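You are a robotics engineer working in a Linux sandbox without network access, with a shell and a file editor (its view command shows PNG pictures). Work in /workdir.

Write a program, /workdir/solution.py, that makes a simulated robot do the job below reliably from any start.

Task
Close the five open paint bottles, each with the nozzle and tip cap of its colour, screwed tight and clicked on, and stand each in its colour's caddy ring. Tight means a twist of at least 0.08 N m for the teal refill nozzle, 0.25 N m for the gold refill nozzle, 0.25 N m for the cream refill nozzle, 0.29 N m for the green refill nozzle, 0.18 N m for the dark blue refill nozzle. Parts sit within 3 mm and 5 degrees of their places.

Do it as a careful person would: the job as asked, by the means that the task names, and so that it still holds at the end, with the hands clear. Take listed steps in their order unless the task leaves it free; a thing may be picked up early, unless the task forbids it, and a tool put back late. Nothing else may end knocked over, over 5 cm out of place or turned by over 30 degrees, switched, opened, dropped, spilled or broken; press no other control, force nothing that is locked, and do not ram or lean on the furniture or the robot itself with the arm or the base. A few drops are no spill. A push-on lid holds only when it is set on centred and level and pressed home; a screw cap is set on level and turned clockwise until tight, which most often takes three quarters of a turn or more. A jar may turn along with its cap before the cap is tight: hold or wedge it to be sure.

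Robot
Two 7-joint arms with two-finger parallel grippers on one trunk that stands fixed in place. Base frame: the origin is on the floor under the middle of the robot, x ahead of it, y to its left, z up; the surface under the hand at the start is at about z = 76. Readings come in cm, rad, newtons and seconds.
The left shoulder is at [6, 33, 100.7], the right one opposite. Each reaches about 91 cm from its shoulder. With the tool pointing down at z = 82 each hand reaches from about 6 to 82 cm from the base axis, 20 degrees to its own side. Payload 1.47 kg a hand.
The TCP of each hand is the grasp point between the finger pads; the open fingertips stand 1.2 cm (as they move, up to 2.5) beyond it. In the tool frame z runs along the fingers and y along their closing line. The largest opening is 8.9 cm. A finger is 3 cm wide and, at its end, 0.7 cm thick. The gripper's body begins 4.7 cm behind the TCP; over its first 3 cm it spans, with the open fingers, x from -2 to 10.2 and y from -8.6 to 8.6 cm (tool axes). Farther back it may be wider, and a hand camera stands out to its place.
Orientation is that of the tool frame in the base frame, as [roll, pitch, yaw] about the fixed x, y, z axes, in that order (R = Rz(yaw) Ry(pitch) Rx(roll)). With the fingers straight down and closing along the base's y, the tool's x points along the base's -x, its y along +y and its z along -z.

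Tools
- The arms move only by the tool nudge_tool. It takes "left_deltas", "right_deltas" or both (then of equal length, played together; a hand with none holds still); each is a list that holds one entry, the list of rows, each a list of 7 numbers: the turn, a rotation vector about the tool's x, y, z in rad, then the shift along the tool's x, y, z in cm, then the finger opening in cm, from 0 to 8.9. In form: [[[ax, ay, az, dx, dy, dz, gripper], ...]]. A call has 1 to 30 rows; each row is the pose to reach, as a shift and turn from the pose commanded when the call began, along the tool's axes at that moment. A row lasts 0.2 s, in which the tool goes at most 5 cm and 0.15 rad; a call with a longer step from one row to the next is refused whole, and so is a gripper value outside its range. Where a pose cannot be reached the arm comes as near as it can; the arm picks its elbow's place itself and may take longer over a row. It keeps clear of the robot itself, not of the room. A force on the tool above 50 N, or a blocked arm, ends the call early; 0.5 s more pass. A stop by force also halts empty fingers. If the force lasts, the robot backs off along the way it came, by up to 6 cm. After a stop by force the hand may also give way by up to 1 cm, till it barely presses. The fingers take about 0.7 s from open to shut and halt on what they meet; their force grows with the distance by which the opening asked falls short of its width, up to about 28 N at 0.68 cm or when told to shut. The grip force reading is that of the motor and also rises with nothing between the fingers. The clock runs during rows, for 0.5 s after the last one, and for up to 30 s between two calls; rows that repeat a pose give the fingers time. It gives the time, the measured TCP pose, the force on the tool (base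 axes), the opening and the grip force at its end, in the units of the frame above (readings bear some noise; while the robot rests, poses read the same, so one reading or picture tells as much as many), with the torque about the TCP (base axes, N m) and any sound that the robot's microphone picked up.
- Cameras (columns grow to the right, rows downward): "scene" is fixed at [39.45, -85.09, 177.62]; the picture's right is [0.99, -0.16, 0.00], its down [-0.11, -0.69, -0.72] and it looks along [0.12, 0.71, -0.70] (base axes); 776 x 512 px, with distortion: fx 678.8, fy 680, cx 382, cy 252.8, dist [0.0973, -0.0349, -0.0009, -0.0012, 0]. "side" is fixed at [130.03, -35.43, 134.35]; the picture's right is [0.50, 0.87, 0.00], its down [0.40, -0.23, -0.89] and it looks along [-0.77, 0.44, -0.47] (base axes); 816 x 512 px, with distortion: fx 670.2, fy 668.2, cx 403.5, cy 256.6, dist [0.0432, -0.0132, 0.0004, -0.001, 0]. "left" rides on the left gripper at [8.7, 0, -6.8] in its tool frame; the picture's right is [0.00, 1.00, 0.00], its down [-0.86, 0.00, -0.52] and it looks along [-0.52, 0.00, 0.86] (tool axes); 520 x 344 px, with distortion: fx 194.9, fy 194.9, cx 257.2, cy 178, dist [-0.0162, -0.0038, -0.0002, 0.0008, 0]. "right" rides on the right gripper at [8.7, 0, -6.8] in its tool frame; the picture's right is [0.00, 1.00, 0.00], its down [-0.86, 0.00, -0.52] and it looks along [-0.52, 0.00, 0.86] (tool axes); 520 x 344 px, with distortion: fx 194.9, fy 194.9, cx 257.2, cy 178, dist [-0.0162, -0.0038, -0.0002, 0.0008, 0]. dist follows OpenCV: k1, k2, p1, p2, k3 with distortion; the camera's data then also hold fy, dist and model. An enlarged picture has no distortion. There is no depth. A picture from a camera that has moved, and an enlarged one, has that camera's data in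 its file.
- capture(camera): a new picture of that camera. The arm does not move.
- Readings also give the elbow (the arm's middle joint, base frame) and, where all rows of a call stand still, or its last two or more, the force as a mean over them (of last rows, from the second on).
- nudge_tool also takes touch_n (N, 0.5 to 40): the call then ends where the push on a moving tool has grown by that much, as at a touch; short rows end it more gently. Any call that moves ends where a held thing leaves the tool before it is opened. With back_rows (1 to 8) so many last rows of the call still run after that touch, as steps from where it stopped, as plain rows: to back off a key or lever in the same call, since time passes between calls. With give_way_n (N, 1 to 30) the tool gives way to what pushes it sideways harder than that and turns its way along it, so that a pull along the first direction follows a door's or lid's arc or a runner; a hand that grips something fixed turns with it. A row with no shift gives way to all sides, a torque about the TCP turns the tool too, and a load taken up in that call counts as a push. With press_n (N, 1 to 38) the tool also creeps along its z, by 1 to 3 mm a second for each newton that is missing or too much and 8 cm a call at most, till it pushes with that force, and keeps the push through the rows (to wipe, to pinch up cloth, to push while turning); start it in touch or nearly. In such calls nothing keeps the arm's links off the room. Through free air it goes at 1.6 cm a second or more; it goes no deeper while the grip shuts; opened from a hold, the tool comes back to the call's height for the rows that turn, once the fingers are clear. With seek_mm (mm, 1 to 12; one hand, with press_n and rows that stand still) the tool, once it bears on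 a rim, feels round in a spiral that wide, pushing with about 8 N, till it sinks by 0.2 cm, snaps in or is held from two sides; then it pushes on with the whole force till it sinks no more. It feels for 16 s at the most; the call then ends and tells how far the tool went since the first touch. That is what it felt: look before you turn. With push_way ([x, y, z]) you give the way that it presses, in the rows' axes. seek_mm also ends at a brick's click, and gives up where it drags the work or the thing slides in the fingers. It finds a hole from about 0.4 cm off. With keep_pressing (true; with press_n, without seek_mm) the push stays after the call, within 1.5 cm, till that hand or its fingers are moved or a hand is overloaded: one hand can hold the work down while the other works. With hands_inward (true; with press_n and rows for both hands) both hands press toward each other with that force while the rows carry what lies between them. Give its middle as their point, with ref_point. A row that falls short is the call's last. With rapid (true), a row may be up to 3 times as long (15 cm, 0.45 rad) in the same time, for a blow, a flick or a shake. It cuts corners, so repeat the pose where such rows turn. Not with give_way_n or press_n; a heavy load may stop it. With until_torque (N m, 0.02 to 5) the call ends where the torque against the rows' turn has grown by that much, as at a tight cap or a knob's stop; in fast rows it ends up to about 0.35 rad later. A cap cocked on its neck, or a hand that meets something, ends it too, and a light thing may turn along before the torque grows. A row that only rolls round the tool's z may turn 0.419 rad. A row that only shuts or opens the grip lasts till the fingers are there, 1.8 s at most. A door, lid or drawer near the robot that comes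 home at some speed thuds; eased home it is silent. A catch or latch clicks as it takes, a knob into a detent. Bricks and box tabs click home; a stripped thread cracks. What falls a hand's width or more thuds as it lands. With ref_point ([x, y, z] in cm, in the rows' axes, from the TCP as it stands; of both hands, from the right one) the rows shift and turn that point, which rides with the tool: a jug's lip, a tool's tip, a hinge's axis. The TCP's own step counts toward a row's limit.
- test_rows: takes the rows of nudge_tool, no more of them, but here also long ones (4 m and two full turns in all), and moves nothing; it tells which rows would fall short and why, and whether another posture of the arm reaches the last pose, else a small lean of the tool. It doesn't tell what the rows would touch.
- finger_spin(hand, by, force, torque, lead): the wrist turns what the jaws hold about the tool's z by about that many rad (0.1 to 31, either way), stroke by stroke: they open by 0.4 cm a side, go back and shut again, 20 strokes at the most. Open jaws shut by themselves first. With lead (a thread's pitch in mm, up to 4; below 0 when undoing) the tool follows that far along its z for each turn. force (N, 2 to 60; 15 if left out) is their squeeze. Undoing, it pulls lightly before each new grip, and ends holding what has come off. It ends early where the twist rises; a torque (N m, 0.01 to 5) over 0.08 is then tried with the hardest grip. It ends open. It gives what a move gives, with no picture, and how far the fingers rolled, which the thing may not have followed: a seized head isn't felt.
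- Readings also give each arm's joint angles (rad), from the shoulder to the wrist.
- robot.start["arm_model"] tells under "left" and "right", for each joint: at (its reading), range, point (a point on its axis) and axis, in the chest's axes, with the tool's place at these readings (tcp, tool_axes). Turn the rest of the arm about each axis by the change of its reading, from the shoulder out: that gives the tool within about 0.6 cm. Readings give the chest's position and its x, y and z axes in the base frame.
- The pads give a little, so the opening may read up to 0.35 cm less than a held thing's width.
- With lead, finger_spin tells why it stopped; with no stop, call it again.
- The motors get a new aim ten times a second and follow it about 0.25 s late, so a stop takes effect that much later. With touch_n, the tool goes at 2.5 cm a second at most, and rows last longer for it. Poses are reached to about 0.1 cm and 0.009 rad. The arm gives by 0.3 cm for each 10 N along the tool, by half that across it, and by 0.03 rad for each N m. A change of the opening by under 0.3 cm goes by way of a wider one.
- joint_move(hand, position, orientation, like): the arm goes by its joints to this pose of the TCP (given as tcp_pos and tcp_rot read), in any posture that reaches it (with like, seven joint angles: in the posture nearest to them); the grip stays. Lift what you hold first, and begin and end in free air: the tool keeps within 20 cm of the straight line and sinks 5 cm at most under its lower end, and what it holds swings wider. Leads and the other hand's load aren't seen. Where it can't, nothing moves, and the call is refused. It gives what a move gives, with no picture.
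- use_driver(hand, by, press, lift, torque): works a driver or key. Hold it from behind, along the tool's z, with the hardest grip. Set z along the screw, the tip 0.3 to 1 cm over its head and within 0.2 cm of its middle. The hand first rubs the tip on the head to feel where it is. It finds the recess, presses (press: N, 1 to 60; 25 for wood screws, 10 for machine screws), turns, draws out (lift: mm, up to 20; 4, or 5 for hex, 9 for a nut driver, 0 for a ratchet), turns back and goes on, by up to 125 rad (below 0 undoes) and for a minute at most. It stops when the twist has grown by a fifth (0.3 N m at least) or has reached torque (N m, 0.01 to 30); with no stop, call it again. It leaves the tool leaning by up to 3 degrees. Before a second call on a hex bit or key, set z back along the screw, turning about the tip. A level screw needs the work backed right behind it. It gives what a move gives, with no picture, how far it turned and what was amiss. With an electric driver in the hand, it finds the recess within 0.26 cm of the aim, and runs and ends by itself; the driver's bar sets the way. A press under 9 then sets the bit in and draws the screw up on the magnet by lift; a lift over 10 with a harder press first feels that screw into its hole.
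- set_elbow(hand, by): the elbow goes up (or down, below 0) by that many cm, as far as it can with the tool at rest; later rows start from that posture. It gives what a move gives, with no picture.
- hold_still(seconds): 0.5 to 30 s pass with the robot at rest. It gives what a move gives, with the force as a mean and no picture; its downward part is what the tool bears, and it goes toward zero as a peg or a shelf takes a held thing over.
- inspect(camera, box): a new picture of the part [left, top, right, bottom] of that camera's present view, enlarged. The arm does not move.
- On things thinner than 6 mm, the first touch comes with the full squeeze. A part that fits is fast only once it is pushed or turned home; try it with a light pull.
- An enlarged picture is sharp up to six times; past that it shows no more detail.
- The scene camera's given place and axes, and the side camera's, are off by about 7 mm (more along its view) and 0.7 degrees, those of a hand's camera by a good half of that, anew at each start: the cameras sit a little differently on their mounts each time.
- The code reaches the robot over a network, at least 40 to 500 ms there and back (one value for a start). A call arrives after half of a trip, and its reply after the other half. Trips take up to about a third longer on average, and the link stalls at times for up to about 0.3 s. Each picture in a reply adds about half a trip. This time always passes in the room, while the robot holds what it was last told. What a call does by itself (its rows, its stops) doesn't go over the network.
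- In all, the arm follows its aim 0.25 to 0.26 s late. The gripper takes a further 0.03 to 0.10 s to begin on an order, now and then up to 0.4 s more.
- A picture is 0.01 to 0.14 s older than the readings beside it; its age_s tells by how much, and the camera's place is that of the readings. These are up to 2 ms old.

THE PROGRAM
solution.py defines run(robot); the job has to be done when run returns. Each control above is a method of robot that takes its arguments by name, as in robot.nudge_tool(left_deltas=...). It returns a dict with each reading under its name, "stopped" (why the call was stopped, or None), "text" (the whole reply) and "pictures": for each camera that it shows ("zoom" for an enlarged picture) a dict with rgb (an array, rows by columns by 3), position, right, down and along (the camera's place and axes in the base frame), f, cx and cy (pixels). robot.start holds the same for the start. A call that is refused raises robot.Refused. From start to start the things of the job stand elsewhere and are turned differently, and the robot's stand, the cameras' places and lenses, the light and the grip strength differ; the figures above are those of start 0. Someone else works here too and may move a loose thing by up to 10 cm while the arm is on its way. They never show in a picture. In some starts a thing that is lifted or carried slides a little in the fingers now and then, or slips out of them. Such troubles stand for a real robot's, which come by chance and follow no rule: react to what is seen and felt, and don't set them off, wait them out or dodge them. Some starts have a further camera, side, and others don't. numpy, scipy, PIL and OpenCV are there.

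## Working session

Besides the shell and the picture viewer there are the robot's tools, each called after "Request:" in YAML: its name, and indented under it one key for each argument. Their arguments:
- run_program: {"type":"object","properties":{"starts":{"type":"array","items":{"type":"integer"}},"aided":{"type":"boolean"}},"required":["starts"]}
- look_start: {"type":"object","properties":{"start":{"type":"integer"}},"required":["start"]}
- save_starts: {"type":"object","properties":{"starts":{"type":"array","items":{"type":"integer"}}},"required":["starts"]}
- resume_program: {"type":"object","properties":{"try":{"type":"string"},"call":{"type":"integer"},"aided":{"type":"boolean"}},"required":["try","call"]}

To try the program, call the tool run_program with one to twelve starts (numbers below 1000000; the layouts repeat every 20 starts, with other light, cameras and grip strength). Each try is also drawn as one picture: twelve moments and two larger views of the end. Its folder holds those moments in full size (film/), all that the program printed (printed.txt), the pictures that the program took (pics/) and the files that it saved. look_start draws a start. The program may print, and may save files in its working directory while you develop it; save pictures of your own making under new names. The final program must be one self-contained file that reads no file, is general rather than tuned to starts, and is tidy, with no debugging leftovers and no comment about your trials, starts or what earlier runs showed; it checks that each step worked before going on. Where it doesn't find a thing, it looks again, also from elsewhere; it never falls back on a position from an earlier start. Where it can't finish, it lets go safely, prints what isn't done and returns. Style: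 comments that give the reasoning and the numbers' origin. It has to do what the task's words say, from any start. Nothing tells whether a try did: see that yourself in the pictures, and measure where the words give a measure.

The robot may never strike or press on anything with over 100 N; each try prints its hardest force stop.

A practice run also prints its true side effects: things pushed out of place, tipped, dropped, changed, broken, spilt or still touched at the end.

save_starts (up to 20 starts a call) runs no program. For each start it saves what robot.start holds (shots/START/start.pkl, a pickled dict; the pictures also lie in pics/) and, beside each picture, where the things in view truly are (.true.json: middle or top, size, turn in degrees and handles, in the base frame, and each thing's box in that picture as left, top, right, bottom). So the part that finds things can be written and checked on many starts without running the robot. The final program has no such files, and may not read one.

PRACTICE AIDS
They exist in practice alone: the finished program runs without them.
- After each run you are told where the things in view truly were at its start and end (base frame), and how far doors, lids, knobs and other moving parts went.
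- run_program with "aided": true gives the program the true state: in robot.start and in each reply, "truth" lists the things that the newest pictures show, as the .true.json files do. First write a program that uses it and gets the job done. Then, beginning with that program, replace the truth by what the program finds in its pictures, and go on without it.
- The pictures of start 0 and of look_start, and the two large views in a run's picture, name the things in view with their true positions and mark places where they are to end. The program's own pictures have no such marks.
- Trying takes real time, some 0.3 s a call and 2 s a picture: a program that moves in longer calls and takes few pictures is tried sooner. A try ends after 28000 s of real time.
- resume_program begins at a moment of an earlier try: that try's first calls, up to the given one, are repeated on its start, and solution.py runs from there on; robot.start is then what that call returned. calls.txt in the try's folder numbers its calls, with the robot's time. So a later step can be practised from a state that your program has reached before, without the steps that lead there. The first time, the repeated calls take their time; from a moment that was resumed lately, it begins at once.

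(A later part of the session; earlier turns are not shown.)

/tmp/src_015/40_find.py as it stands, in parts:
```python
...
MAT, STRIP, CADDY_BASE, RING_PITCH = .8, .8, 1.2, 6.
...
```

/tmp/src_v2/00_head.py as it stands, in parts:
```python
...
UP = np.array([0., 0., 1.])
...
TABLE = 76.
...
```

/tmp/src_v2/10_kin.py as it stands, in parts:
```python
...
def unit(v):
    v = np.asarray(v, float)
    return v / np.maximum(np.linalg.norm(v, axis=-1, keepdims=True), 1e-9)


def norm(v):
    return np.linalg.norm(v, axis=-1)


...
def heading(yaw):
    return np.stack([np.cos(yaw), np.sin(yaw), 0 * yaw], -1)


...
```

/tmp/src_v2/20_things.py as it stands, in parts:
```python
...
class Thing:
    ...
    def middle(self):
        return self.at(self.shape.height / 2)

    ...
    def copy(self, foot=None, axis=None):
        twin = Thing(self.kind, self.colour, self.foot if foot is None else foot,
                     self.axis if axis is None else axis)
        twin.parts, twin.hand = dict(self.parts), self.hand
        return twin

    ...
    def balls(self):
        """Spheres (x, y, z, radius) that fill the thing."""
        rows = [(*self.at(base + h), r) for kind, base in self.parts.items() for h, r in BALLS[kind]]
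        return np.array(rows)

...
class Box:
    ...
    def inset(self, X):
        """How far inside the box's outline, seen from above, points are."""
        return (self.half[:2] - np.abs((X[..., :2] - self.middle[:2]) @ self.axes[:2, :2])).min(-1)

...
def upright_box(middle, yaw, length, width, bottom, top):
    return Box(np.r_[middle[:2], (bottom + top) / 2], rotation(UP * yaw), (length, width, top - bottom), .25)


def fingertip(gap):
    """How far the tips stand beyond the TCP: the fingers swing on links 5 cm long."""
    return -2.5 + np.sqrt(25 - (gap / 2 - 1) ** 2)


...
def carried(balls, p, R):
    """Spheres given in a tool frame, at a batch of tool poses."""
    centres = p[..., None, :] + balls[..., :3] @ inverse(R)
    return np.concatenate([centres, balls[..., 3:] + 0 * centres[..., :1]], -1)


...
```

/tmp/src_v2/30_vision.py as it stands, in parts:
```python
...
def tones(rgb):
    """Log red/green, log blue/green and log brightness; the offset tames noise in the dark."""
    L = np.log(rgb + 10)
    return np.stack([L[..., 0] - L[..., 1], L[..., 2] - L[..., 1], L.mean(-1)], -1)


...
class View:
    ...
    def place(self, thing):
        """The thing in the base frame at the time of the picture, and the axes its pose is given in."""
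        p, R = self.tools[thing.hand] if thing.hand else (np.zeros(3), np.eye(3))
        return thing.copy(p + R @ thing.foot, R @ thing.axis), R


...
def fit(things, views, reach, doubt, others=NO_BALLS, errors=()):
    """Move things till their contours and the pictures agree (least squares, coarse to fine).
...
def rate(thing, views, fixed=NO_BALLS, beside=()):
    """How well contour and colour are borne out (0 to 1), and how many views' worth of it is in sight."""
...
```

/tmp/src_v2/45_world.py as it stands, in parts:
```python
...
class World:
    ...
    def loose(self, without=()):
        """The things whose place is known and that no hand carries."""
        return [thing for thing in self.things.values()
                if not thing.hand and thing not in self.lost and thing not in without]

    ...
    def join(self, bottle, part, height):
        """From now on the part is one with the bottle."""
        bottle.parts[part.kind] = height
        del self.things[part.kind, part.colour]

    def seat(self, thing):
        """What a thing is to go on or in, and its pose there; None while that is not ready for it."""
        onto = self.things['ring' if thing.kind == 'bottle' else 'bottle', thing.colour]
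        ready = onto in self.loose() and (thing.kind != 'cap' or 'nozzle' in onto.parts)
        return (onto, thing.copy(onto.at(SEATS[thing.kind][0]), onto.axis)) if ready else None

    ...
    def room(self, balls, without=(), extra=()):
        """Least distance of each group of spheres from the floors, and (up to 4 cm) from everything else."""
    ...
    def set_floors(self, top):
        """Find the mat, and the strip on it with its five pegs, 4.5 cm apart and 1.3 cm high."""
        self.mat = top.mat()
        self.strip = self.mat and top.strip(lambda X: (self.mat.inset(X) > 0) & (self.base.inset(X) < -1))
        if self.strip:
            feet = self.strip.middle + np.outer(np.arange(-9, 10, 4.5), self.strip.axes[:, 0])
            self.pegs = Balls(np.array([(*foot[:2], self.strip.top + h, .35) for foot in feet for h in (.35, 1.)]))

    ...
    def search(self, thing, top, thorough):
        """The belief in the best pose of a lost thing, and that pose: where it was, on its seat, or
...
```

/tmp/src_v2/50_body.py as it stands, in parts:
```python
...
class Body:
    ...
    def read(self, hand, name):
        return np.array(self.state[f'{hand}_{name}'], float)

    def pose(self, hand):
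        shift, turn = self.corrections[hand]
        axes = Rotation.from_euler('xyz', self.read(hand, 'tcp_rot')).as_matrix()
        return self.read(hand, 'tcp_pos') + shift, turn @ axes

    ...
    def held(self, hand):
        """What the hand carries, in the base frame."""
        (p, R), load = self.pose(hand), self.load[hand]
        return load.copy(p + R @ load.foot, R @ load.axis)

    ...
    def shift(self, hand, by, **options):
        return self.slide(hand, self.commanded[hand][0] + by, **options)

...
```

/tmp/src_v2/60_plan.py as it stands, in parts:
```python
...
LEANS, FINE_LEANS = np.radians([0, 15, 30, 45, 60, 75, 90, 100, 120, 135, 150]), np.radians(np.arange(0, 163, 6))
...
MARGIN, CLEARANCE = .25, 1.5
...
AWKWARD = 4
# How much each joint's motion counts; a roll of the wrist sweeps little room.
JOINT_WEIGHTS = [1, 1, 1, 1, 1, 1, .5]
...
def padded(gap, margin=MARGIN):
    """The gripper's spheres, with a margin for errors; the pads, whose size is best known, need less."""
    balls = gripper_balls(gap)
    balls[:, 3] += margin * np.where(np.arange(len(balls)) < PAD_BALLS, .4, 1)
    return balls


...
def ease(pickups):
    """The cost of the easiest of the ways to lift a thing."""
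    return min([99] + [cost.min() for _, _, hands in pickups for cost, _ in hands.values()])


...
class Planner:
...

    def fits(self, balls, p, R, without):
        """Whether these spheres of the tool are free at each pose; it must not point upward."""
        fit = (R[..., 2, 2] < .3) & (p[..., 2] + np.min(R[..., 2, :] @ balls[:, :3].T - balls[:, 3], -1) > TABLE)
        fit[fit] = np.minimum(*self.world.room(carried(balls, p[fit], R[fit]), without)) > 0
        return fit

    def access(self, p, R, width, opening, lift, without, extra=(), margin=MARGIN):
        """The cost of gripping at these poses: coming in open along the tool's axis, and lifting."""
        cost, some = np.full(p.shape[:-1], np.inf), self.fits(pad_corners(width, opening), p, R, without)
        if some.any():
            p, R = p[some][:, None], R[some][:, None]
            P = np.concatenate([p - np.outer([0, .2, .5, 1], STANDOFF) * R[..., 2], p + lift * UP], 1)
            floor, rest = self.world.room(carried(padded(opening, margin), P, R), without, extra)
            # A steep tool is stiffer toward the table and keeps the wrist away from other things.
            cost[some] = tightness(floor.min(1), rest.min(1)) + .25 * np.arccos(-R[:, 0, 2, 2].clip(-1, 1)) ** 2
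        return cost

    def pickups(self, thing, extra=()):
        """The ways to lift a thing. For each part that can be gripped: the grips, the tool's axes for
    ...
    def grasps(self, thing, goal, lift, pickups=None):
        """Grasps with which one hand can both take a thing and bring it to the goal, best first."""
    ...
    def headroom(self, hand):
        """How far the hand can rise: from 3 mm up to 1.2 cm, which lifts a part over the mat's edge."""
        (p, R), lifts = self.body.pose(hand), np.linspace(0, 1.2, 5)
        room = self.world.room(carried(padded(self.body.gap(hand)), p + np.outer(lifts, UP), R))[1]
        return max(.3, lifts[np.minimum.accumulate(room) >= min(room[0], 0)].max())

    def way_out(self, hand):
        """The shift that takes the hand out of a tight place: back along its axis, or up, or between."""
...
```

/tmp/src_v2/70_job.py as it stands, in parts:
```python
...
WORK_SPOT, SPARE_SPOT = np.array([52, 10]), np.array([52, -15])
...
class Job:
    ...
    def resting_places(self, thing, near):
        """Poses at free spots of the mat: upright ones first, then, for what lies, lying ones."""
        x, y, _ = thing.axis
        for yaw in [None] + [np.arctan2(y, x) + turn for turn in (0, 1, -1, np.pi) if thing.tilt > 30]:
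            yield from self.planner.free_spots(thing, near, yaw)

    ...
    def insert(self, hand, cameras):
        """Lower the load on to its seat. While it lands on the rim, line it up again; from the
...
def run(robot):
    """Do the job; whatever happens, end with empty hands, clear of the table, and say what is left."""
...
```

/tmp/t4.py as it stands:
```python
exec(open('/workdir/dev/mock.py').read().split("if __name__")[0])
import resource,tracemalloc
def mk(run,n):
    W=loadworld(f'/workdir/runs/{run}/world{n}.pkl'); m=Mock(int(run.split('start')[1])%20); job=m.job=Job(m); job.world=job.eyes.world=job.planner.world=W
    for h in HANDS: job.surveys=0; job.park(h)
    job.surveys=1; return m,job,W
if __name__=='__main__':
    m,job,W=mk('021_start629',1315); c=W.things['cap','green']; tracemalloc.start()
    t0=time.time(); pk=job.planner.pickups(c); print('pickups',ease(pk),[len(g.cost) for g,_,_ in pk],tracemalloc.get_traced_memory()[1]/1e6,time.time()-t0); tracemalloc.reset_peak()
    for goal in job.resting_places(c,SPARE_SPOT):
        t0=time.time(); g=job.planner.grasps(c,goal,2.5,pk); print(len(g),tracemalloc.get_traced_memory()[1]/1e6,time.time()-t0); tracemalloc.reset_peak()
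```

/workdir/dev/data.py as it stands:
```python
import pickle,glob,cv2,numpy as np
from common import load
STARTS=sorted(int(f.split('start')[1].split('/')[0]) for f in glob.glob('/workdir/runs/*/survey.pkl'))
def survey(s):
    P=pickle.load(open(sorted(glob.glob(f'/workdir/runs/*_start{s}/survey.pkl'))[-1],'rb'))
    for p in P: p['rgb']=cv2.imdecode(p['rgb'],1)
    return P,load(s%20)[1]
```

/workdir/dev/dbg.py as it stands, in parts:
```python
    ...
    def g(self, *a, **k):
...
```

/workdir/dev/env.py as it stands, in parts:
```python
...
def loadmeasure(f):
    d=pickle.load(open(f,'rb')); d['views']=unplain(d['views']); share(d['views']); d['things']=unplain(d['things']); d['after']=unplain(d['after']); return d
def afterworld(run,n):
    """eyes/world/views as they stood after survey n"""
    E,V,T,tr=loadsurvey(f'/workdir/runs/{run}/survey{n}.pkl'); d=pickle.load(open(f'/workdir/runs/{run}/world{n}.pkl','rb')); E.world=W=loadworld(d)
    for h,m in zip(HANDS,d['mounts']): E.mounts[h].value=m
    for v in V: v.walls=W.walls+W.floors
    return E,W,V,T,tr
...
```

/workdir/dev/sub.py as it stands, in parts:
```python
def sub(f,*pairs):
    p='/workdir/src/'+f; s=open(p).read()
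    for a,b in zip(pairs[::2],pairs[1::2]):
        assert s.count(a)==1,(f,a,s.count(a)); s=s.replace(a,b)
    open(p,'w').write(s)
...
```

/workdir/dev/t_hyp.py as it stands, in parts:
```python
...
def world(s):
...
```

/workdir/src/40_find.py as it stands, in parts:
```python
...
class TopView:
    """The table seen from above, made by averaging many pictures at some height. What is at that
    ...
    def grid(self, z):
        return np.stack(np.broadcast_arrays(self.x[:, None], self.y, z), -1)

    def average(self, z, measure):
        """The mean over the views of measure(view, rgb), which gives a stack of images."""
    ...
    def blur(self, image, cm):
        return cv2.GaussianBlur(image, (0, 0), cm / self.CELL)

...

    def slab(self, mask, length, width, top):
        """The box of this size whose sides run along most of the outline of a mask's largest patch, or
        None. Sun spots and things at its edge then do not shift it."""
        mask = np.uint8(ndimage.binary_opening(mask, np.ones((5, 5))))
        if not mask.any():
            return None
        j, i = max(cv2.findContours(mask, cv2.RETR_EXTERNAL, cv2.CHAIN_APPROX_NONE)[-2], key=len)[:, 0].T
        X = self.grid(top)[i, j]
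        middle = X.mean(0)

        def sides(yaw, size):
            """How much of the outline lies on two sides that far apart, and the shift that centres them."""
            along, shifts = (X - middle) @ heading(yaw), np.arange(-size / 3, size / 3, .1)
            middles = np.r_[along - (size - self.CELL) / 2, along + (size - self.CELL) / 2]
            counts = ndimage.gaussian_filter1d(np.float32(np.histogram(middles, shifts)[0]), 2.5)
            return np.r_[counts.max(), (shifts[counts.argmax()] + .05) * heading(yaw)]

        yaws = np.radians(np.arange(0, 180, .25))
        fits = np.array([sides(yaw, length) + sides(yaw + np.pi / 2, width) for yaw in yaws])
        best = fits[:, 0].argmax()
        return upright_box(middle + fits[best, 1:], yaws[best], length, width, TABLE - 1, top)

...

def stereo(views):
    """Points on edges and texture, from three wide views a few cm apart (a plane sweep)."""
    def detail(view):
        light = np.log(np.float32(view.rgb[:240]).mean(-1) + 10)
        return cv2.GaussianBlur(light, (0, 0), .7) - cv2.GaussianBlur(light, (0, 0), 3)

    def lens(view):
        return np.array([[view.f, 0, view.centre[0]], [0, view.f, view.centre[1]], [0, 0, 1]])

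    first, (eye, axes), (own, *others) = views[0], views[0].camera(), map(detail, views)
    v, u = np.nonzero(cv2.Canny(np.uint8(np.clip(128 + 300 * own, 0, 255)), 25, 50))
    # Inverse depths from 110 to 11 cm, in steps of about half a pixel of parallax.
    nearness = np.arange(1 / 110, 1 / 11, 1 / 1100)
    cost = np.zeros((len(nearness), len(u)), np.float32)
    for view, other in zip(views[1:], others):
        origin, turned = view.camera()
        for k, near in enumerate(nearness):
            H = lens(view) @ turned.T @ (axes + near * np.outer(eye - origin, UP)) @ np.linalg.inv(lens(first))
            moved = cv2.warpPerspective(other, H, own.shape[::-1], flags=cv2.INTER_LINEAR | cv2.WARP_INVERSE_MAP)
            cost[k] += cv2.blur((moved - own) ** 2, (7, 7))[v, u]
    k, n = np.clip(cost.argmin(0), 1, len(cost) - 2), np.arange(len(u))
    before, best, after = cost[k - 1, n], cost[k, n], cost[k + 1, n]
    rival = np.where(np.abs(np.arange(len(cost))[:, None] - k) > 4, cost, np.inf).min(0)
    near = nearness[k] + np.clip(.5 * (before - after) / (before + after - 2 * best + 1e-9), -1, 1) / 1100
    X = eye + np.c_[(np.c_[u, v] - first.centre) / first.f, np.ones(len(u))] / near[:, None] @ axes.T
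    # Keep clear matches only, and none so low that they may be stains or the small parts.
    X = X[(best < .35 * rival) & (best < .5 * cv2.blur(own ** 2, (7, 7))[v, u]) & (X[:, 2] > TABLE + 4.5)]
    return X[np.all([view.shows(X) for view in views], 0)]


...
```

View /tmp/a.png

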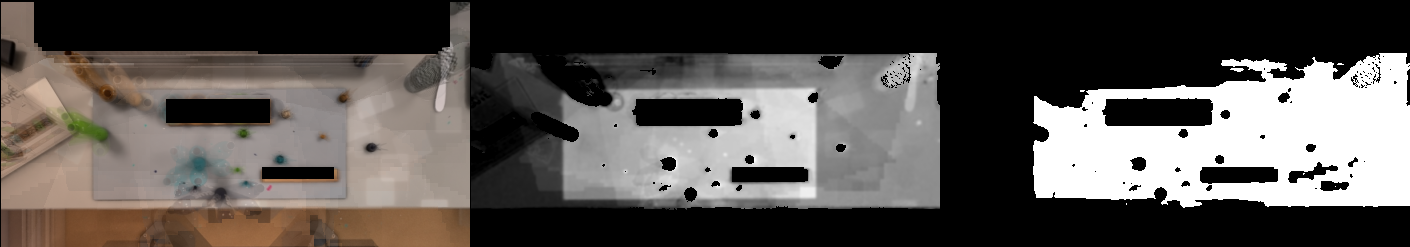

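```bash
cd /workdir; export OMP_NUM_THREADS=1 OPENBLAS_NUM_THREADS=1; cat dev/sub.py; cp src/40_find.py /tmp/40_old.py; python - <<'E'
p='/workdir/src/40_find.py'; s=open(p).read()
old=s[s.index("    def slab(self, mask"):s.index("def stereo(views)")]
new='''    def slab(self, slope, length, width, top):
        """The box of this size whose sides run along most of the edges in a map of gradients, which point
        inward and are about 1 at a clear edge; or None. Sun spots and things at its edge do not shift it."""
        edges = np.hypot(*slope) > .15
        if not edges.any():
            return None
        X, slope, bins = self.grid(top)[edges], slope[:, edges].T, np.arange(-160, 160, .1)
        weight, inward = np.minimum(norm(slope), 1), unit(slope)

        def sides(yaw, size):
            """How well two sides that far apart are borne out, and where along `yaw` their middle is."""
            along, facing, votes = X @ heading(yaw), inward @ heading(yaw)[:2], 1
            for side in (-1, 1):
                some = side * facing > .9
                counts = np.histogram(along[some] + side * size / 2, len(bins) - 1, bins[[0, -1]], weights=weight[some])[0]
                # Both sides must show, or any long edge would do for one of them.
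                votes = votes * (ndimage.gaussian_filter1d(counts, 2.5) + .3)
            return np.r_[np.sqrt(votes.max()), (bins[votes.argmax()] + .05) * heading(yaw)]

        yaws = np.radians(np.arange(0, 180, .25))
        fits = np.array([sides(yaw, length) + sides(yaw + np.pi / 2, width) for yaw in yaws])
        best = fits[:, 0].argmax()
        return upright_box(fits[best, 1:], yaws[best], length, width, TABLE - 1, top)

    def slope(self, image):
        """An image's gradient, scaled so that a step of 1 gives about 1."""
        return 3 * np.array(np.gradient(self.blur(np.float32(image), .3)))

    def mat(self):
        """The mat, 76 by 33 cm, is bluer than the table, by about 0.15 in log blue/red. The cameras'
        colour casts differ by as much, so the steps are taken in each picture, before averaging."""
        def measure(view, rgb):
            tone = tones(rgb)
            grey = ndimage.minimum_filter((np.abs(tone - view.grey) < [.15, .2, .7]).all(-1), 5)
            return grey * self.slope((tone[..., 1] - tone[..., 0]) / .15)
        return self.slab(self.average(TABLE + MAT, measure), 76, 33, TABLE + MAT)

    def strip(self, free):
        """The peg strip, 23 by 3.6 cm: the largest patch of wood among the cells that `free` allows."""
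        def measure(view, rgb):
            red, blue, _ = np.moveaxis(tones(rgb) - view.grey, -1, 0)
            return [(red > .12) & (blue < -.12)]
        z = TABLE + MAT + STRIP
        wood = ndimage.binary_opening((self.average(z, measure)[0] > .55) & free(self.grid(z)), np.ones((5, 5)))
        patches = ndimage.label(wood)[0]
        return self.slab(self.slope(wood & (patches == np.bincount(patches[wood], minlength=1).argmax())), 23, 3.6, z)


'''
open(p,'w').write(s.replace(old,new))
E
cat > dev/t_mat.py <<'E'
exec(open('/workdir/dev/env.py').read())
import re
for d in sys.argv[1:]:
    n=min(int(re.search(r'world(\d+)',f)[1]) for f in glob.glob(d+'/world*.pkl')); run=d.split('/')[-1]
    E,W,V,T,tr=afterworld(run,n); old=W.mat,W.strip; t0=time.time()
    for v in V: v.walls=[]
    W.set_floors(TopView(V)); y=lambda b:np.degrees(np.arctan2(b.axes[1,0],b.axes[0,0]))%180
    print(int(run.split('start')[1])%20,run,'mat',W.mat.middle[:2],'d',(W.mat.middle-old[0].middle)[:2],'yaw %.2f'%y(W.mat),'| strip d',(W.strip.middle-old[1].middle)[:2] if W.strip and old[1] else (W.strip,old[1]),'dyaw %.2f'%(y(W.strip)-y(old[1])) if W.strip and old[1] else '','%.1fs'%(time.time()-t0),flush=True)
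E
(python dev/t_mat.py runs/016_* > /tmp/ma.txt 2>&1 &); python dev/t_mat.py runs/02[01]_* > /tmp/mb.txt 2>&1; sleep 5; cat /tmp/ma.txt /tmp/mb.txt | sort -n
```

```text
def sub(f,*pairs):
    p='/workdir/src/'+f; s=open(p).read()
    for a,b in zip(pairs[::2],pairs[1::2]):
        assert s.count(a)==1,(f,a,s.count(a)); s=s.replace(a,b)
    open(p,'w').write(s)
def between(f,start,end,new):
    p='/workdir/src/'+f; s=open(p).read(); assert s.count(start)==1,(start,s.count(start)); i=s.index(start); j=s.index(end,i+1) if end else len(s)
    open(p,'w').write(s[:i]+new+s[j:])
0 016_start400 mat [57.39 15.15] d [ 0.   -0.03] yaw 91.00 | strip d [ 0.05 -0.19] dyaw 0.75 1.6s
0 020_start600 mat [57.49 15.26] d [0.05 0.03] yaw 91.00 | strip d [-0.01 -0.09] dyaw 0.25 1.6s
0 021_start620 mat [57.5  15.06] d [-0.09  0.21] yaw 91.00 | strip d [0.   0.17] dyaw 0.25 1.7s
1 016_start401 mat [53.35  5.05] d [ 0.02 -0.01] yaw 90.00 | strip d [-0.01  0.07] dyaw 0.00 1.6s
2 016_start402 mat [53.99 11.67] d [-0.05  0.03] yaw 88.00 | strip d [-0.05 -0.05] dyaw 0.25 1.6s
2 021_start622 mat [54.13 11.5 ] d [0.   0.07] yaw 88.25 | strip d [-0.01  0.19] dyaw 0.25 1.9s
3 020_start503 mat [59.08 11.3 ] d [-0.02  0.26] yaw 88.00 | strip d [-0.03 -0.14] dyaw -0.25 1.6s
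5 016_start405 mat [52.75  6.35] d [0.04 0.2 ] yaw 90.00 | strip d [-0.01  0.05] dyaw 0.50 1.5s
5 020_start605 mat [52.75  6.15] d [-0.21 -0.15] yaw 90.00 | strip d [-0.14  0.32] dyaw 0.25 1.6s
5 021_start625 mat [52.72  5.98] d [-0.21 37.12] yaw 90.25 | strip d [-0.12  0.04] dyaw 0.25 1.7s
6 016_start406 mat [58.06 -4.28] d [ 0.12 -0.02] yaw 91.25 | strip d [-0.   -0.06] dyaw 0.00 1.6s
6 021_start626 mat [57.76 -4.29] d [0.04 0.24] yaw 91.25 | strip d [0.03 0.07] dyaw 0.00 1.8s
9 016_start409 mat [63.55  5.05] d [-0.03  0.18] yaw 90.00 | strip d [-0.05  0.07] dyaw 0.00 1.6s
9 020_start609 mat [63.55  5.15] d [-0.03  0.02] yaw 90.00 | strip d [ 0.04 -0.12] dyaw 0.00 1.7s
9 021_start629 mat [63.45  5.05] d [ 0.12 -0.12] yaw 90.00 | strip d [0.01 0.  ] dyaw 0.25 1.8s
10 020_start510 mat [58.69 -5.5 ] d [0.03 0.12] yaw 88.00 | strip d [0.1  0.06] dyaw 0.00 1.6s
11 016_start411 mat [58.35  0.05] d [-0.09  0.24] yaw 90.00 | strip d [0.05 0.05] dyaw 0.25 1.8s
11 020_start611 mat [58.55  0.05] d [0.02 0.33] yaw 90.00 | strip d [0.04 0.03] dyaw 0.25 1.6s
11 021_start631 mat [58.55  0.05] d [-0.09  0.24] yaw 90.00 | strip d [-0.12  0.02] dyaw 0.00 1.8s
12 021_start632 mat [54.76 -4.95] d [0.02 0.1 ] yaw 88.75 | strip d [0.05 0.04] dyaw 0.00 1.7s
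13 016_start413 mat [53.45  5.15] d [-0.13 -0.2 ] yaw 90.00 | strip d [-0.03 -0.1 ] dyaw -0.25 1.6s
14 016_start414 mat [58.45  0.05] d [-0.02  0.19] yaw 90.00 | strip d [-0.04 -0.01] dyaw -0.25 1.8s
14 021_start634 mat [58.45  0.05] d [-0.07 -0.22] yaw 90.00 | strip d [-0.01  0.22] dyaw 0.25 1.6s
15 016_start415 mat [58.55  0.09] d [ 0.11 -0.05] yaw 89.75 | strip d [ 0.04 -0.05] dyaw 0.00 1.9s
15 020_start515 mat [58.45  0.15] d [0.11 0.35] yaw 90.00 | strip d [-0.04 -0.13] dyaw -0.25 1.6s
16 020_start516 mat [48.55 10.05] d [0.05 0.06] yaw 90.00 | strip d [0.06 0.07] dyaw 0.50 1.6s
16 021_start636 mat [48.55 10.15] d [-0.15  0.32] yaw 90.00 | strip d [-0.08  0.13] dyaw 0.25 1.6s
18 016_start418 mat [54.34 10.24] d [ 0.01 -0.01] yaw 91.25 | strip d [-0.08 -0.11] dyaw 0.00 1.6s
19 016_start419 mat [61.35 17.75] d [0.09 0.01] yaw 90.00 | strip d [-0.14  0.  ] dyaw 0.00 1.7s
19 020_start619 mat [61.37 17.52] d [-0.01  0.  ] yaw 90.25 | strip d [ 0.02 -0.07] dyaw 0.75 1.6s
19 021_start639 mat [61.35 17.65] d [0.15 0.21] yaw 90.00 | strip d [-0.01 -0.07] dyaw 0.25 1.7s
```

```bash
cd /workdir; export OMP_NUM_THREADS=1 OPENBLAS_NUM_THREADS=1; python - <<'E'
import sys; sys.path.insert(0,'/workdir/dev')
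from sub import *
sub('40_find.py','''                counts = np.histogram(along[some] + side * size / 2, len(bins) - 1, bins[[0, -1]], weights=weight[some])[0]
''','''                counts, bins = np.histogram(along[some] + side * size / 2, 3200, (-160, 160), weights=weight[some])
''','''        X, slope, bins = self.grid(top)[edges], slope[:, edges].T, np.arange(-160, 160, .1)
''','''        X, slope = self.grid(top)[edges], slope[:, edges].T
''')
sub('60_plan.py','''    def fits(self, balls, p, R, without):
''','''    def tool_room(self, balls, p, R, without, extra=()):
        """The world's room round these spheres of the tool; a few hundred poses at a time spare memory."""
        rooms = [self.world.room(carried(balls, p[k:k + 300], R[k:k + 300]), without, extra)
                 for k in range(0, len(p), 300)]
        return np.concatenate(rooms, 1) if rooms else np.zeros((2, 0))

    def fits(self, balls, p, R, without):
''','''        fit = (R[..., 2, 2] < .3) & (p[..., 2] + np.min(R[..., 2, :] @ balls[:, :3].T - balls[:, 3], -1) > TABLE)
        fit[fit] = np.minimum(*self.world.room(carried(balls, p[fit], R[fit]), without)) > 0
''','''        fit = (R[..., 2, 2] < .3) & (p[..., 2] + np.min(R[..., 2, :] @ balls[:, :3].T - balls[:, 3], -1) > TABLE)
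        fit[fit] = self.tool_room(balls, p[fit], R[fit], without).min(0) > 0
''','''self.world.room(carried(padded(opening, margin), P, R), without, extra)''','''self.tool_room(padded(opening, margin), P, R, without, extra)''')
E
cat > /tmp/t5.py <<'E'
exec(open('/tmp/t4.py').read().split("if __name__=='__main__'")[0])
import re
for run,key in (('021_start632',('nozzle','cream')),('015_start312',('nozzle','cream')),('014_start212',('nozzle','cream'))):
  for n in sorted(int(re.search(r'world(\d+)',f)[1]) for f in glob.glob(f'/workdir/runs/{run}/world*.pkl'))[:4]:
    m,job,W=mk(run,n); c=W.things.get(key)
    if c is None or c in W.lost: continue
    b=W.board; t0=time.time(); pk=job.planner.pickups(c)
    print(run,n,c.foot,c.axis,'inset %.2f under %.2f'%(b.inset(c.foot),b.top-2*b.half[2]),'ease %.1f'%ease(pk),'with',[round(float(ease(job.planner.pickups(c,[W.seat(W.things['bottle',k])[1]]))),1) for k in ('green','dark blue')],'%.0fs'%(time.time()-t0),flush=True)
m,job,W=mk('021_start629',1315); c=W.things['cap','green']; tracemalloc.start()
t0=time.time(); pk=job.planner.pickups(c); print('pickups',ease(pk),[len(g.cost) for g,_,_ in pk],tracemalloc.get_traced_memory()[1]/1e6,time.time()-t0)
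E
timeout 550 python /tmp/t5.py
```

```text
021_start632 83 [ 75.08 -11.48  77.62] [ 0.92  0.18 -0.36] inset 0.23 under 81.42 ease 99.0 with [99.0, 99.0] 4s
021_start632 301 [ 75.07 -11.48  77.64] [ 0.92  0.14 -0.36] inset 0.11 under 81.16 ease 3.6 with [99.0, 99.0] 3s
021_start632 487 [ 75.06 -11.47  77.62] [ 0.92  0.15 -0.36] inset 0.26 under 81.50 ease 99.0 with [99.0, 99.0] 2s
021_start632 632 [ 75.01 -11.48  77.64] [ 0.92  0.16 -0.35] inset 0.06 under 81.23 ease 99.0 with [99.0, 99.0] 3s
015_start312 83 [ 74.97 -11.45  77.61] [ 0.93  0.13 -0.35] inset 0.02 under 81.08 ease 3.0 with [99.0, 4.5] 3s
015_start312 240 [ 74.95 -11.47  77.64] [ 0.92  0.12 -0.36] inset -0.01 under 81.11 ease 2.9 with [99.0, 4.1] 2s
015_start312 483 [ 74.96 -11.41  77.62] [ 0.93  0.1  -0.36] inset 0.06 under 81.20 ease 3.0 with [99.0, 6.7] 2s
014_start212 84 [ 76.1  -46.97  77.65] [ 0.59 -0.72 -0.35] inset 1.43 under 81.47 ease 99.0 with [99.0, 99.0] 3s
014_start212 440 [ 76.14 -47.1   77.66] [ 0.63 -0.69 -0.35] inset 1.19 under 81.01 ease 99.0 with [99.0, 99.0] 3s
014_start212 550 [ 76.16 -46.91  77.66] [ 0.48 -0.8  -0.36] inset 1.31 under 81.23 ease 99.0 with [99.0, 99.0] 2s
014_start212 759 [ 76.18 -46.95  77.66] [ 0.51 -0.78 -0.36] inset 1.44 under 81.13 ease 99.0 with [99.0, 99.0] 2s
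pickups 99 [203] 717.347219 17.61180067062378
```

```bash
cd /workdir; python - <<'E'
import glob,re,collections,numpy as np
G=collections.defaultdict(list); F=collections.defaultdict(list)
for f in glob.glob('runs/01[56]_*/log.txt')+glob.glob('runs/02*/log.txt'):
    L=open(f).read().split('\n'); kind=None
    for i,l in enumerate(L):
        m=re.search(r'> take \D*(bottle|nozzle|cap)',l)
        if m: kind=m[1]; at=i
        if l.strip().startswith('grasp') and kind and ' g ' in L[i-1] and 'back_out' in L[i+2]:
            g=float(re.search(r' g (\S+)',L[i-1])[1]); G[kind].append(g)
            for j,k in ((1,'lift'),(3,'out')):
                m=re.search(r' F \[(.*?)\]',L[i+j])
                if m: F[kind,k].append(eval(m[1])[2])
            kind=None
for k,v in G.items(): v=np.sort(v); print(k,len(v),v[:8],np.median(v),v[-8:], np.histogram(v,[0,1,1.4,2,2.4,2.7,4,4.2,4.5])[0])
for k,v in F.items(): v=np.sort(v); print(k,len(v),v[:6],np.median(v),v[-4:])
E
```

```text
nozzle 233 [2.41 2.41 2.42 2.42 2.42 2.42 2.42 2.42] 2.48 [2.54 2.54 2.54 2.54 2.54 2.54 2.55 2.55] [  0   0   0   0 233   0   0   0]
cap 229 [0.85 1.19 1.2  1.2  1.2  1.21 1.21 1.21] 1.24 [1.27 1.28 1.28 1.28 1.28 1.28 1.29 1.29] [  1 228   0   0   0   0   0   0]
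bottle 350 [2.41 2.43 2.43 2.43 2.43 2.44 2.44 2.44] 4.35 [4.42 4.42 4.42 4.43 4.43 4.43 4.43 4.43] [  0   0   0   0  49   0   0 301]
('nozzle', 'lift') 233 [-1.7 -1.5 -1.4 -1.4 -1.2 -1.1] -0.1 [1.  1.1 1.2 1.6]
('nozzle', 'out') 233 [-1.5 -1.5 -1.4 -1.3 -1.2 -1.2] -0.1 [1.  1.2 1.4 1.5]
('cap', 'lift') 229 [-3.5 -1.2 -1.1 -1.1 -1.  -1. ] 0.0 [1.1 1.2 1.3 1.3]
('cap', 'out') 229 [-3.3 -1.4 -1.2 -1.2 -0.9 -0.9] 0.0 [1.2 1.2 1.3 1.6]
('bottle', 'lift') 350 [-2.  -1.6 -1.5 -1.4 -1.3 -1.3] -0.25 [0.8 0.9 0.9 1.2]
('bottle', 'out') 350 [-1.7 -1.5 -1.5 -1.4 -1.4 -1.4] -0.2 [1.  1.  1.  1.1]
```

```bash
cd /workdir; export OMP_NUM_THREADS=1 OPENBLAS_NUM_THREADS=1; grep -n "def pickups" -A28 src/60_plan.py; cat > /tmp/t6.py <<'E'
exec(open('/tmp/t4.py').read().split("if __name__=='__main__'")[0])
import re
for run in sys.argv[1:]:
    n=min(int(re.search(r'world(\d+)',f)[1]) for f in glob.glob(f'/workdir/runs/{run}/world*.pkl'))
    m,job,W=mk(run,n); b=W.board; out=[]
    for c in W.loose():
        if c.kind!='ring' and (b.inset(c.foot)>-5):
            E=[]; mid=b.middle.copy()
            for sh in (-.2,0,.2,.4,.6):
                b.middle=mid-sh*b.axes[:,0]; E.append(ease(job.planner.pickups(c)))
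            b.middle=mid; out.append(f'{c} inset {b.inset(c.foot):.2f} tilt {c.tilt:.0f} {np.array(E)}')
    print(run,'; '.join(out),flush=True)
E
(timeout 550 python /tmp/t6.py 021_start632 021_start622 020_start503 016_start401 021_start634 > /tmp/o1.txt &) ; timeout 550 python /tmp/t6.py 015_start308 016_start413 015_start317 016_start415 020_start516 015_start304 016_start418; sleep 20; cat /tmp/o1.txt
```

```text
210:    def pickups(self, thing, extra=()):
211-        """The ways to lift a thing. For each part that can be gripped: the grips, the tool's axes for
212-        each grip and each turn round the thing, and for each hand the costs and postures of these.
213-        Where none is easy, more grips are tried, with a slim margin and hardly any room to rise."""
214-        found = []
215-        for leans, lift, margin in ((LEANS, 1.2, MARGIN), (FINE_LEANS, .3, .08)):
216-            cramped = margin < MARGIN
217-            choices = [Grips(thing, kind, leans, cramped=cramped)
218-                       for kind in thing.parts if kind == thing.kind or kind == 'nozzle']
219-            if cramped and thing.kind == 'cap' and thing.tilt > 30:
220-                choices.append(Pinches(thing))
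221-            for grips in choices:
222-                size, poses = (grips.width, grips.opening), tool_poses(grips.foot, grips.axis, thing)
223-                fit = self.fits(pad_corners(*size), *poses, [thing])
224-                if cramped:
225-                    fit[fit] = self.fits(padded(grips.opening, margin + .1), *(a[fit] for a in poses), [thing])
226-                grips.thin_out(fit.any(1))
227-                if len(grips.cost):
228-                    p, R = tool_poses(grips.foot, grips.axis, thing)
229-                    cost = grips.cost[:, None] + self.access(p, R, *size, lift, [thing], extra, margin) + .5 * cramped
230-                    found.append((grips, R, {hand: self.reach(hand, p, R, cost, [thing], extra, -STANDOFF * R[..., 2])
231-                                             for hand in HANDS}))
232-            if ease(found) < AWKWARD - 1:
233-                break
234-        return found
235-
236-    def grasps(self, thing, goal, lift, pickups=None):
237-        """Grasps with which one hand can both take a thing and bring it to the goal, best first."""
238-        found = []
015_start308 
016_start413 
015_start317 cream nozzle inset -4.78 tilt 19 [0.8  0.81 0.83 0.85 0.87]
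016_start415 gold bottle inset -4.65 tilt 16 [0.48 0.49 0.49 0.49 0.5 ]; gold nozzle inset -4.97 tilt 0 [1.24 1.24 1.25 1.26 1.28]
020_start516 
015_start304 cream bottle inset -3.60 tilt 11 [0.83 1.08 1.08 1.31 1.48]
016_start418 cream nozzle inset -4.95 tilt 0 [1.17 1.19 1.2  1.22 1.24]
021_start632 cream nozzle inset 0.23 tilt 111 [ 3.36 99.   99.   99.   99.  ]
021_start622 gold bottle inset -4.96 tilt 0 [0.24 0.24 0.25 0.26 0.27]; gold nozzle inset -0.97 tilt 111 [2.01 2.43 2.1  2.2  2.32]
020_start503 cream nozzle inset -0.47 tilt 110 [2.99 3.   3.19 3.42 3.71]
016_start401 gold nozzle inset -2.94 tilt 0 [2.53 2.53 2.53 2.53 2.53]
021_start634 
```

```bash
cd /workdir; export OMP_NUM_THREADS=1 OPENBLAS_NUM_THREADS=1; python - <<'E'
import sys; sys.path.insert(0,'/workdir/dev')
from sub import *
sub('60_plan.py','''        Where none is easy, more grips are tried, with a slim margin and hardly any room to rise."""
        found = []
        for leans, lift, margin in ((LEANS, 1.2, MARGIN), (FINE_LEANS, .3, .08)):
''','''        Where none is easy, more grips are tried, with a slim margin and hardly any room to rise. Where
        there is none at all, the errors of measurement may be to blame: the hand then has to feel its way."""
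        found = []
        for leans, lift, margin, enough in TIERS:
''','''            if ease(found) < AWKWARD - 1:
''','''            if ease(found) < enough:
''','''# How much each joint's motion counts''','''# The rounds of the search for a grasp: the leans, the room to rise, the margin, and the cost that ends it.
TIERS = [(LEANS, 1.2, MARGIN, AWKWARD - 1), (FINE_LEANS, .3, .08, 3 * AWKWARD), (FINE_LEANS, 0, -.15, 0)]
# How much each joint's motion counts''','''[thing], extra, margin) + .5 * cramped
''','''[thing], extra, margin)
                    cost += 3 * (MARGIN - margin)
''')
E
cat > /tmp/t7.py <<'E'
exec(open('/tmp/t4.py').read().split("if __name__=='__main__'")[0])
m,job,W=mk('021_start632',83); b=W.board; c=W.things['nozzle','cream']; mid=b.middle.copy()
for mg in (-.05,-.15,-.3):
    TIERS[2]=(FINE_LEANS,0,mg,0)
    for sh in (0,.2,.4):
        b.middle=mid-sh*b.axes[:,0]; pk=job.planner.pickups(c); gs=job.planner.grasps(c,c,0,pk) or job.planner.grasps(c,next(job.resting_places(c,SPARE_SPOT)),2.5,pk)
        g=gs[0] if gs else None
        print(mg,sh,'%.1f'%ease(pk), g and (g.hand,'%.1f'%g.cost,'dip %.0f'%np.degrees(np.arccos(-g.R[2,2])),g.held.foot,g.held.axis),flush=True)
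E
timeout 550 python /tmp/t7.py
```

```text
-0.05 0 3.6 None
-0.05 0.2 3.8 None
-0.05 0.4 99.0 None
-0.15 0 3.7 None
-0.15 0.2 3.8 None
-0.15 0.4 4.2 None
-0.3 0 3.9 None
-0.3 0.2 4.1 None
-0.3 0.4 4.4 None
```

```bash
cd /workdir; export OMP_NUM_THREADS=1 OPENBLAS_NUM_THREADS=1; cat > /tmp/t7.py <<'E'
exec(open('/tmp/t4.py').read().split("if __name__=='__main__'")[0])
for n,sh in ((83,0),(83,.2),(83,.4),(487,0)):
    m,job,W=mk('021_start632',n); b=W.board; c=W.things['nozzle','cream']; b.middle=b.middle-sh*b.axes[:,0]
    job.eyes.zoom=lambda*a:None; job.eyes.measure=lambda*a:None; oc=job.clasp
    def clasp(gs,t):
        g=oc(gs,t); p,R=job.body.pose(g.hand); print(n,sh,g.hand,'%.1f'%g.cost,'dip %.0f'%np.degrees(np.arccos(-g.R[2,2])),'held',g.held.foot,g.held.axis,'p',p,'headroom',job.planner.headroom(g.hand),'out',job.planner.way_out(g.hand)@R,'tip',fingertip(g.width)); return g
    job.clasp=clasp
    try: job.shift(c); print(' ->',c.foot,c.tilt)
    except Trouble as e: print(n,sh,e)
E
timeout 550 python /tmp/t7.py; grep -n -B1 -A14 "> clasp cream nozzle" runs/015_start312/log.txt | sed -n 1,22p | cut -c1-170
```

```text
83 0 right 4.9 dip 39 held [-0.11  0.    1.82] [0.5  0.   0.87] p [ 74.04 -11.68  79.1 ] headroom 0.3 out [-0.  -0.  -7.5] tip 2.492153843783262
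 -> [ 50.08 -27.38  78.47] 111.0
83 0.2 right 4.9 dip 45 held [-0.26  0.    1.87] [0.41 0.   0.91] p [ 73.97 -11.7   79.13] headroom 0.8999999999999999 out [ -0.    0.  -10.5] tip 2.492153843783262
 -> [ 50.08 -27.38  78.47] 111.0
83 0.4 right 5.3 dip 45 held [-0.34  0.    1.69] [0.41 0.   0.91] p [ 74.14 -11.66  79.06] headroom 0.3 out [-0.   0.  -7.5] tip 2.492153843783262
 -> [ 50.08 -27.38  78.47] 111.0
487 0 right 4.6 dip 39 held [-0.11  0.    1.82] [0.5  0.   0.87] p [ 74.01 -11.65  79.11] headroom 0.3 out [-0.  -0.  -7.5] tip 2.492153843783262
 -> [ 50.07 -24.32  78.47] 111.0
467-   > take cream nozzle (1836)
468:    > clasp cream nozzle (1836)
469-     #394 t778 nudge r 1r [0.   0.   0.   0.   0.   0.   3.76]  -> [ 24.05 -43.95 112.04] F [-0.2, -0.1, 0.3] T -0.01 g 3.78 q7 -0.171  
470-     #395 t784 nudge r 23r [  0.15   0.67  -0.41  33.53 -43.57  26.67   3.76]  -> [ 68.99 -12.26  85.34] F [0.0, -0.6, -0.2] T -0.03 g 3.78 q7 1.239  
471-     M31 cream nozzle moved [0. 0. 0.] turn 0.0 rate 0.03/0.3 err [ 0.09 -0.01 -0.02] tilt 111.1/111 age 0
472-     TROUBLE the cream nozzle is not where it should be
473-> recover (1852)
474- > rescue left (1852)
475- > rescue left (1852)
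476- > park left (1852)
477- > rescue right (1852)
478- > rescue right (1852)
479- > back_out right (1852)
480-  #397 t786 nudge r 3r [ 0.    0.    0.   -0.   -0.   -1.5   3.76] {'touch_n': 8} -> [ 68.07 -12.45  86.51] F [-0.7, 0.1, 0.4] T 0.01 g 3.78 q7 1.22  
481- > park right (1855)
482-  #398 t788 nudge r 6r [ -0.     0.     0.    -2.85   1.94 -12.02   3.76]  -> [ 58.48 -15.61  94.04] F [-0.3, -0.9, 0.2] T -0.02 g 3.78 q7 0.911  
--
546-   > take cream nozzle (2129)
547:    > clasp cream nozzle (2129)
548-     #484 t925 nudge r 22r [  0.16   0.77  -0.39  33.07 -43.58  18.     3.76]  -> [ 68.55 -12.14  94.06] F [-1.0, 0.5, -0.4] T 0.01 g 3.78 q7 1.293  
549-     #485 t927 nudge r 5r [ 0.    0.    0.   -6.44 -0.01  6.44  3.76]  -> [ 68.62 -12.24  85.  ] F [0.7, -0.1, -0.4] T -0.01 g 3.78 q7 1.758  
550-     M32 cream nozzle moved [-0.13  0.02 -0.01] turn 3.0 rate 0.22/0.4 err [-0.03  0.03 -0.04] tilt 111.2/111 age 0
```

```bash
cd /workdir; export OMP_NUM_THREADS=1 OPENBLAS_NUM_THREADS=1; grep -A9 "SETUP dropped" runs/021_start620/log.txt | head -10 | sed 's/  */ /g' | cut -c1-210; sed -n 229,255p src/30_vision.py; cat > /tmp/t8.py <<'E'
exec(open('/workdir/dev/env.py').read())
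import re
def risen(d,lift):
    b=d['things'][1]; out=[]
    for up in (0,lift):
        pose=b.copy(b.foot+up*UP); n=d['things'][0].copy()
        for v in d['views']: v.stance.value=np.zeros(6)
        V=d['views'][:2]; others=np.r_[d['others'],V[0].place(n)[0].balls()]
        fit([pose],V,.35,[.3,.3,.1,.03,.03,.03],others); out.append(rate(pose,V,others)[0])
    return out
for run in ('021_start625','020_start605','021_start632','021_start639','020_start516','016_start409'):
    L=open(f'/workdir/runs/{run}/log.txt').read().split('\n')
    for i,l in enumerate(L):
        if '> line_up' in l and 'nozzle' in L[i+1] and 'bottle' in L[i+2]:
            M=int(re.search(r'M(\d+)',L[i+1])[1]); d=loadmeasure(f'/workdir/runs/{run}/m/{M:03d}.pkl'); r=risen(d,2.1)
            print(run[-3:],M,np.array(r),'%.1f'%(r[1]/(r[0]+.01)),re.search(r'err \[(.*?)\]',L[i+2])[1].split()[-1],end=' | ')
    print()
E
timeout 500 python /tmp/t8.py
```

```text
SETUP dropped teal cap {'name': 'teal tip cap', 'centre': [53.5, 0.4, 77.4], 'size': [1.3, 1.3, 2.2], 'yaw': 9.0, 'tilt': 88, 'foot_top_z': [76.6, 78.3], 'n': 99} dist 3.5124934051782843
#100 t137 nudge r 1r [0. 0. 0. 0. 0. 0. 0.] -> [52.01 -1.02 83.17] F [-0.2, -0.2, 0.3] T 0.02 g 0.04 q7 -0.668 
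#101 t140 nudge r 7r [ 0.39 -0.11 0.35 -0.14 4.47 0.51 0. ] -> [56.06 0.34 84.41] F [0.5, 0.6, 1.3] T -0.01 g 0.04 q7 -0.716 
#102 t142 nudge r 10r [-0. 0. 0. 0.01 0.02 4.99 0. ] {'touch_n': 4} -> [56.12 0.39 79.41] F [0.0, -0.1, -0.2] T -0.04 g 0.04 q7 -0.688 
#103 t146 nudge r 18r [-0. 0. 0. -0. -2.08 -0. 0. ] {'touch_n': 3} -> [55.01 0.41 79.52] F [1.2, 0.9, 0.3] T 0.0 g 0.04 q7 -0.674 stopped in row 12 (right hand): the force on the tool changed by as much as was 
 # off commanded [0.99 0.06 0.07]
#104 t146 nudge r 2r [ 0. 0. 0. -0. 0.5 -0. 0. ] -> [55.42 0.35 79.39] F [-0.3, -0.1, -0.9] T -0.01 g 0.04 q7 -0.668 
#105 t148 nudge r 4r [ 0. 0. 0. -0. -0.04 -6. 0. ] -> [55.43 0.39 85.47] F [1.1, -0.3, -0.7] T -0.02 g 0.04 q7 -0.709 
#106 t149 nudge r 1r [0. 0. 0. 0. 0. 0. 3.] -> [55.44 0.38 85.47] F [0.0, 0.4, 0.6] T 0.01 g 3.02 q7 -0.709 
SETUP pushed teal cap {'name': 'teal tip cap', 'centre': [53.3, 0.4, 77.4], 'size': [1.3, 1.3, 2.2], 'yaw': 5.0, 'tilt': 90, 'foot_top_z': [76.7, 78.2], 'n': 107} dist 3.31251053966348 step yaw 90.75
def rate(thing, views, fixed=NO_BALLS, beside=()):
    """How well contour and colour are borne out (0 to 1), and how many views' worth of it is in sight."""
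    scores, shares = [], []
    for view in views:
        others = np.concatenate([fixed] + [view.place(other)[0].balls() for other in beside])
        edges = Edges(thing, view, 0, others)
        if edges.count > 5 and edges.share > .25:
            colour = 1 if thing.hand else tint(thing, view, edges, others)
            scores.append(edges.agreement() * (.15 + .85 * min(1, 1.3 * colour)))
            shares.append(edges.share)
    return (np.average(scores, weights=shares), sum(shares)) if shares else (0., 0.)


def groove(cap, view):
    """How clearly a dark line runs round a cap near its top, and near its foot. The groove, 0.45 cm from
    the closed end, is 6 to 15 % darker than the wall; it does not show in a view along the axis."""
    cap = view.place(cap)[0]
    side, h = np.cross(cap.axis, unit(view.origin - cap.middle)), np.arange(.15, 2.06, .02)
    X = cap.at(h)[:, None] + cap.shape.radius * heading(np.linspace(-.8, .8, 13)) @ frame(cap.axis, side).T
    light = tones(view.sample(view.pixels(X)))[..., 2]
    valley = np.clip(np.minimum(light[:-8], light[8:]) - light[4:-4], 0, .15)
    seen = view.shows(X[4:-4].reshape(-1, 3)).reshape(valley.shape) & (norm(side) > .5)
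    depth = np.mean(valley * seen, 1)
    return depth[h[4:-4] > 1.5].max(), depth[h[4:-4] < .7].max()
625 9 [0.44 0.19] 0.4 -0.04 | 625 23 [0.28 0.26] 0.9 0.02 | 625 44 [0.56 0.22] 0.4 0.01 | 625 65 [0.28 0.08] 0.3 0.01 | 625 83 [0.38 0.17] 0.4 -0.05 | 625 85 [0.14 0.32] 2.1 -2.16 | 625 87 [0.15 0.3 ] 1.8 -2.07 | 625 91 [0.19 0.32] 1.6 -2.07 | 625 94 [0.18 0.33] 1.7 -2.3 | 625 96 [0.18 0.29] 1.6 -2.13 | 
605 3 [0.48 0.25] 0.5 -0.04 | 605 26 [0.34 0.17] 0.5 -0.04 | 605 47 [0.58 0.24] 0.4 0.04 | 605 49 [0.55 0.22] 0.4 0.06 | 605 51 [0.57 0.22] 0.4 0.06 | 605 54 [0.57 0.24] 0.4 0.06 | 605 56 [0.57 0.26] 0.5 0.06 | 605 59 [0.56 0.19] 0.3 0.04 | 605 70 [0.54 0.22] 0.4 -0.03 | 605 93 [0.46 0.27] 0.6 0. | 605 115 [0.41 0.12] 0.3 -0.07 | 
632 3 [0.66 0.16] 0.2 -0. | 632 21 [0.66 0.16] 0.2 -0.05 | 632 45 [0.39 0.16] 0.4 -0.01 | 632 62 [0.34 0.15] 0.4 -0.06 | 632 64 [0.18 0.35] 1.8 -2.27 | 
639 8 [0.6  0.16] 0.3 -0.03 | 639 25 [0.52 0.21] 0.4 -0.02 | 639 56 [0.5  0.22] 0.4 -0.04 | 639 77 [0.29 0.12] 0.4 -0.04 | 639 98 [0.45 0.13] 0.3 -0.04 | 
516 8 [0.54 0.15] 0.3 -0. | 516 29 [0.37 0.1 ] 0.3 -0.01 | 516 51 [0.46 0.18] 0.4 -0.04 | 516 68 [0.63 0.11] 0.2 0. | 516 94 [0.52 0.25] 0.5 -0.03 | 
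409 3 [0.33 0.19] 0.5 -0.03 | 409 20 [0.51 0.2 ] 0.4 -0.01 | 409 41 [0.48 0.12] 0.2 -0.01 | 409 62 [0.56 0.22] 0.4 -0.02 | 409 83 [0.48 0.08] 0.2 0.02 | 
```

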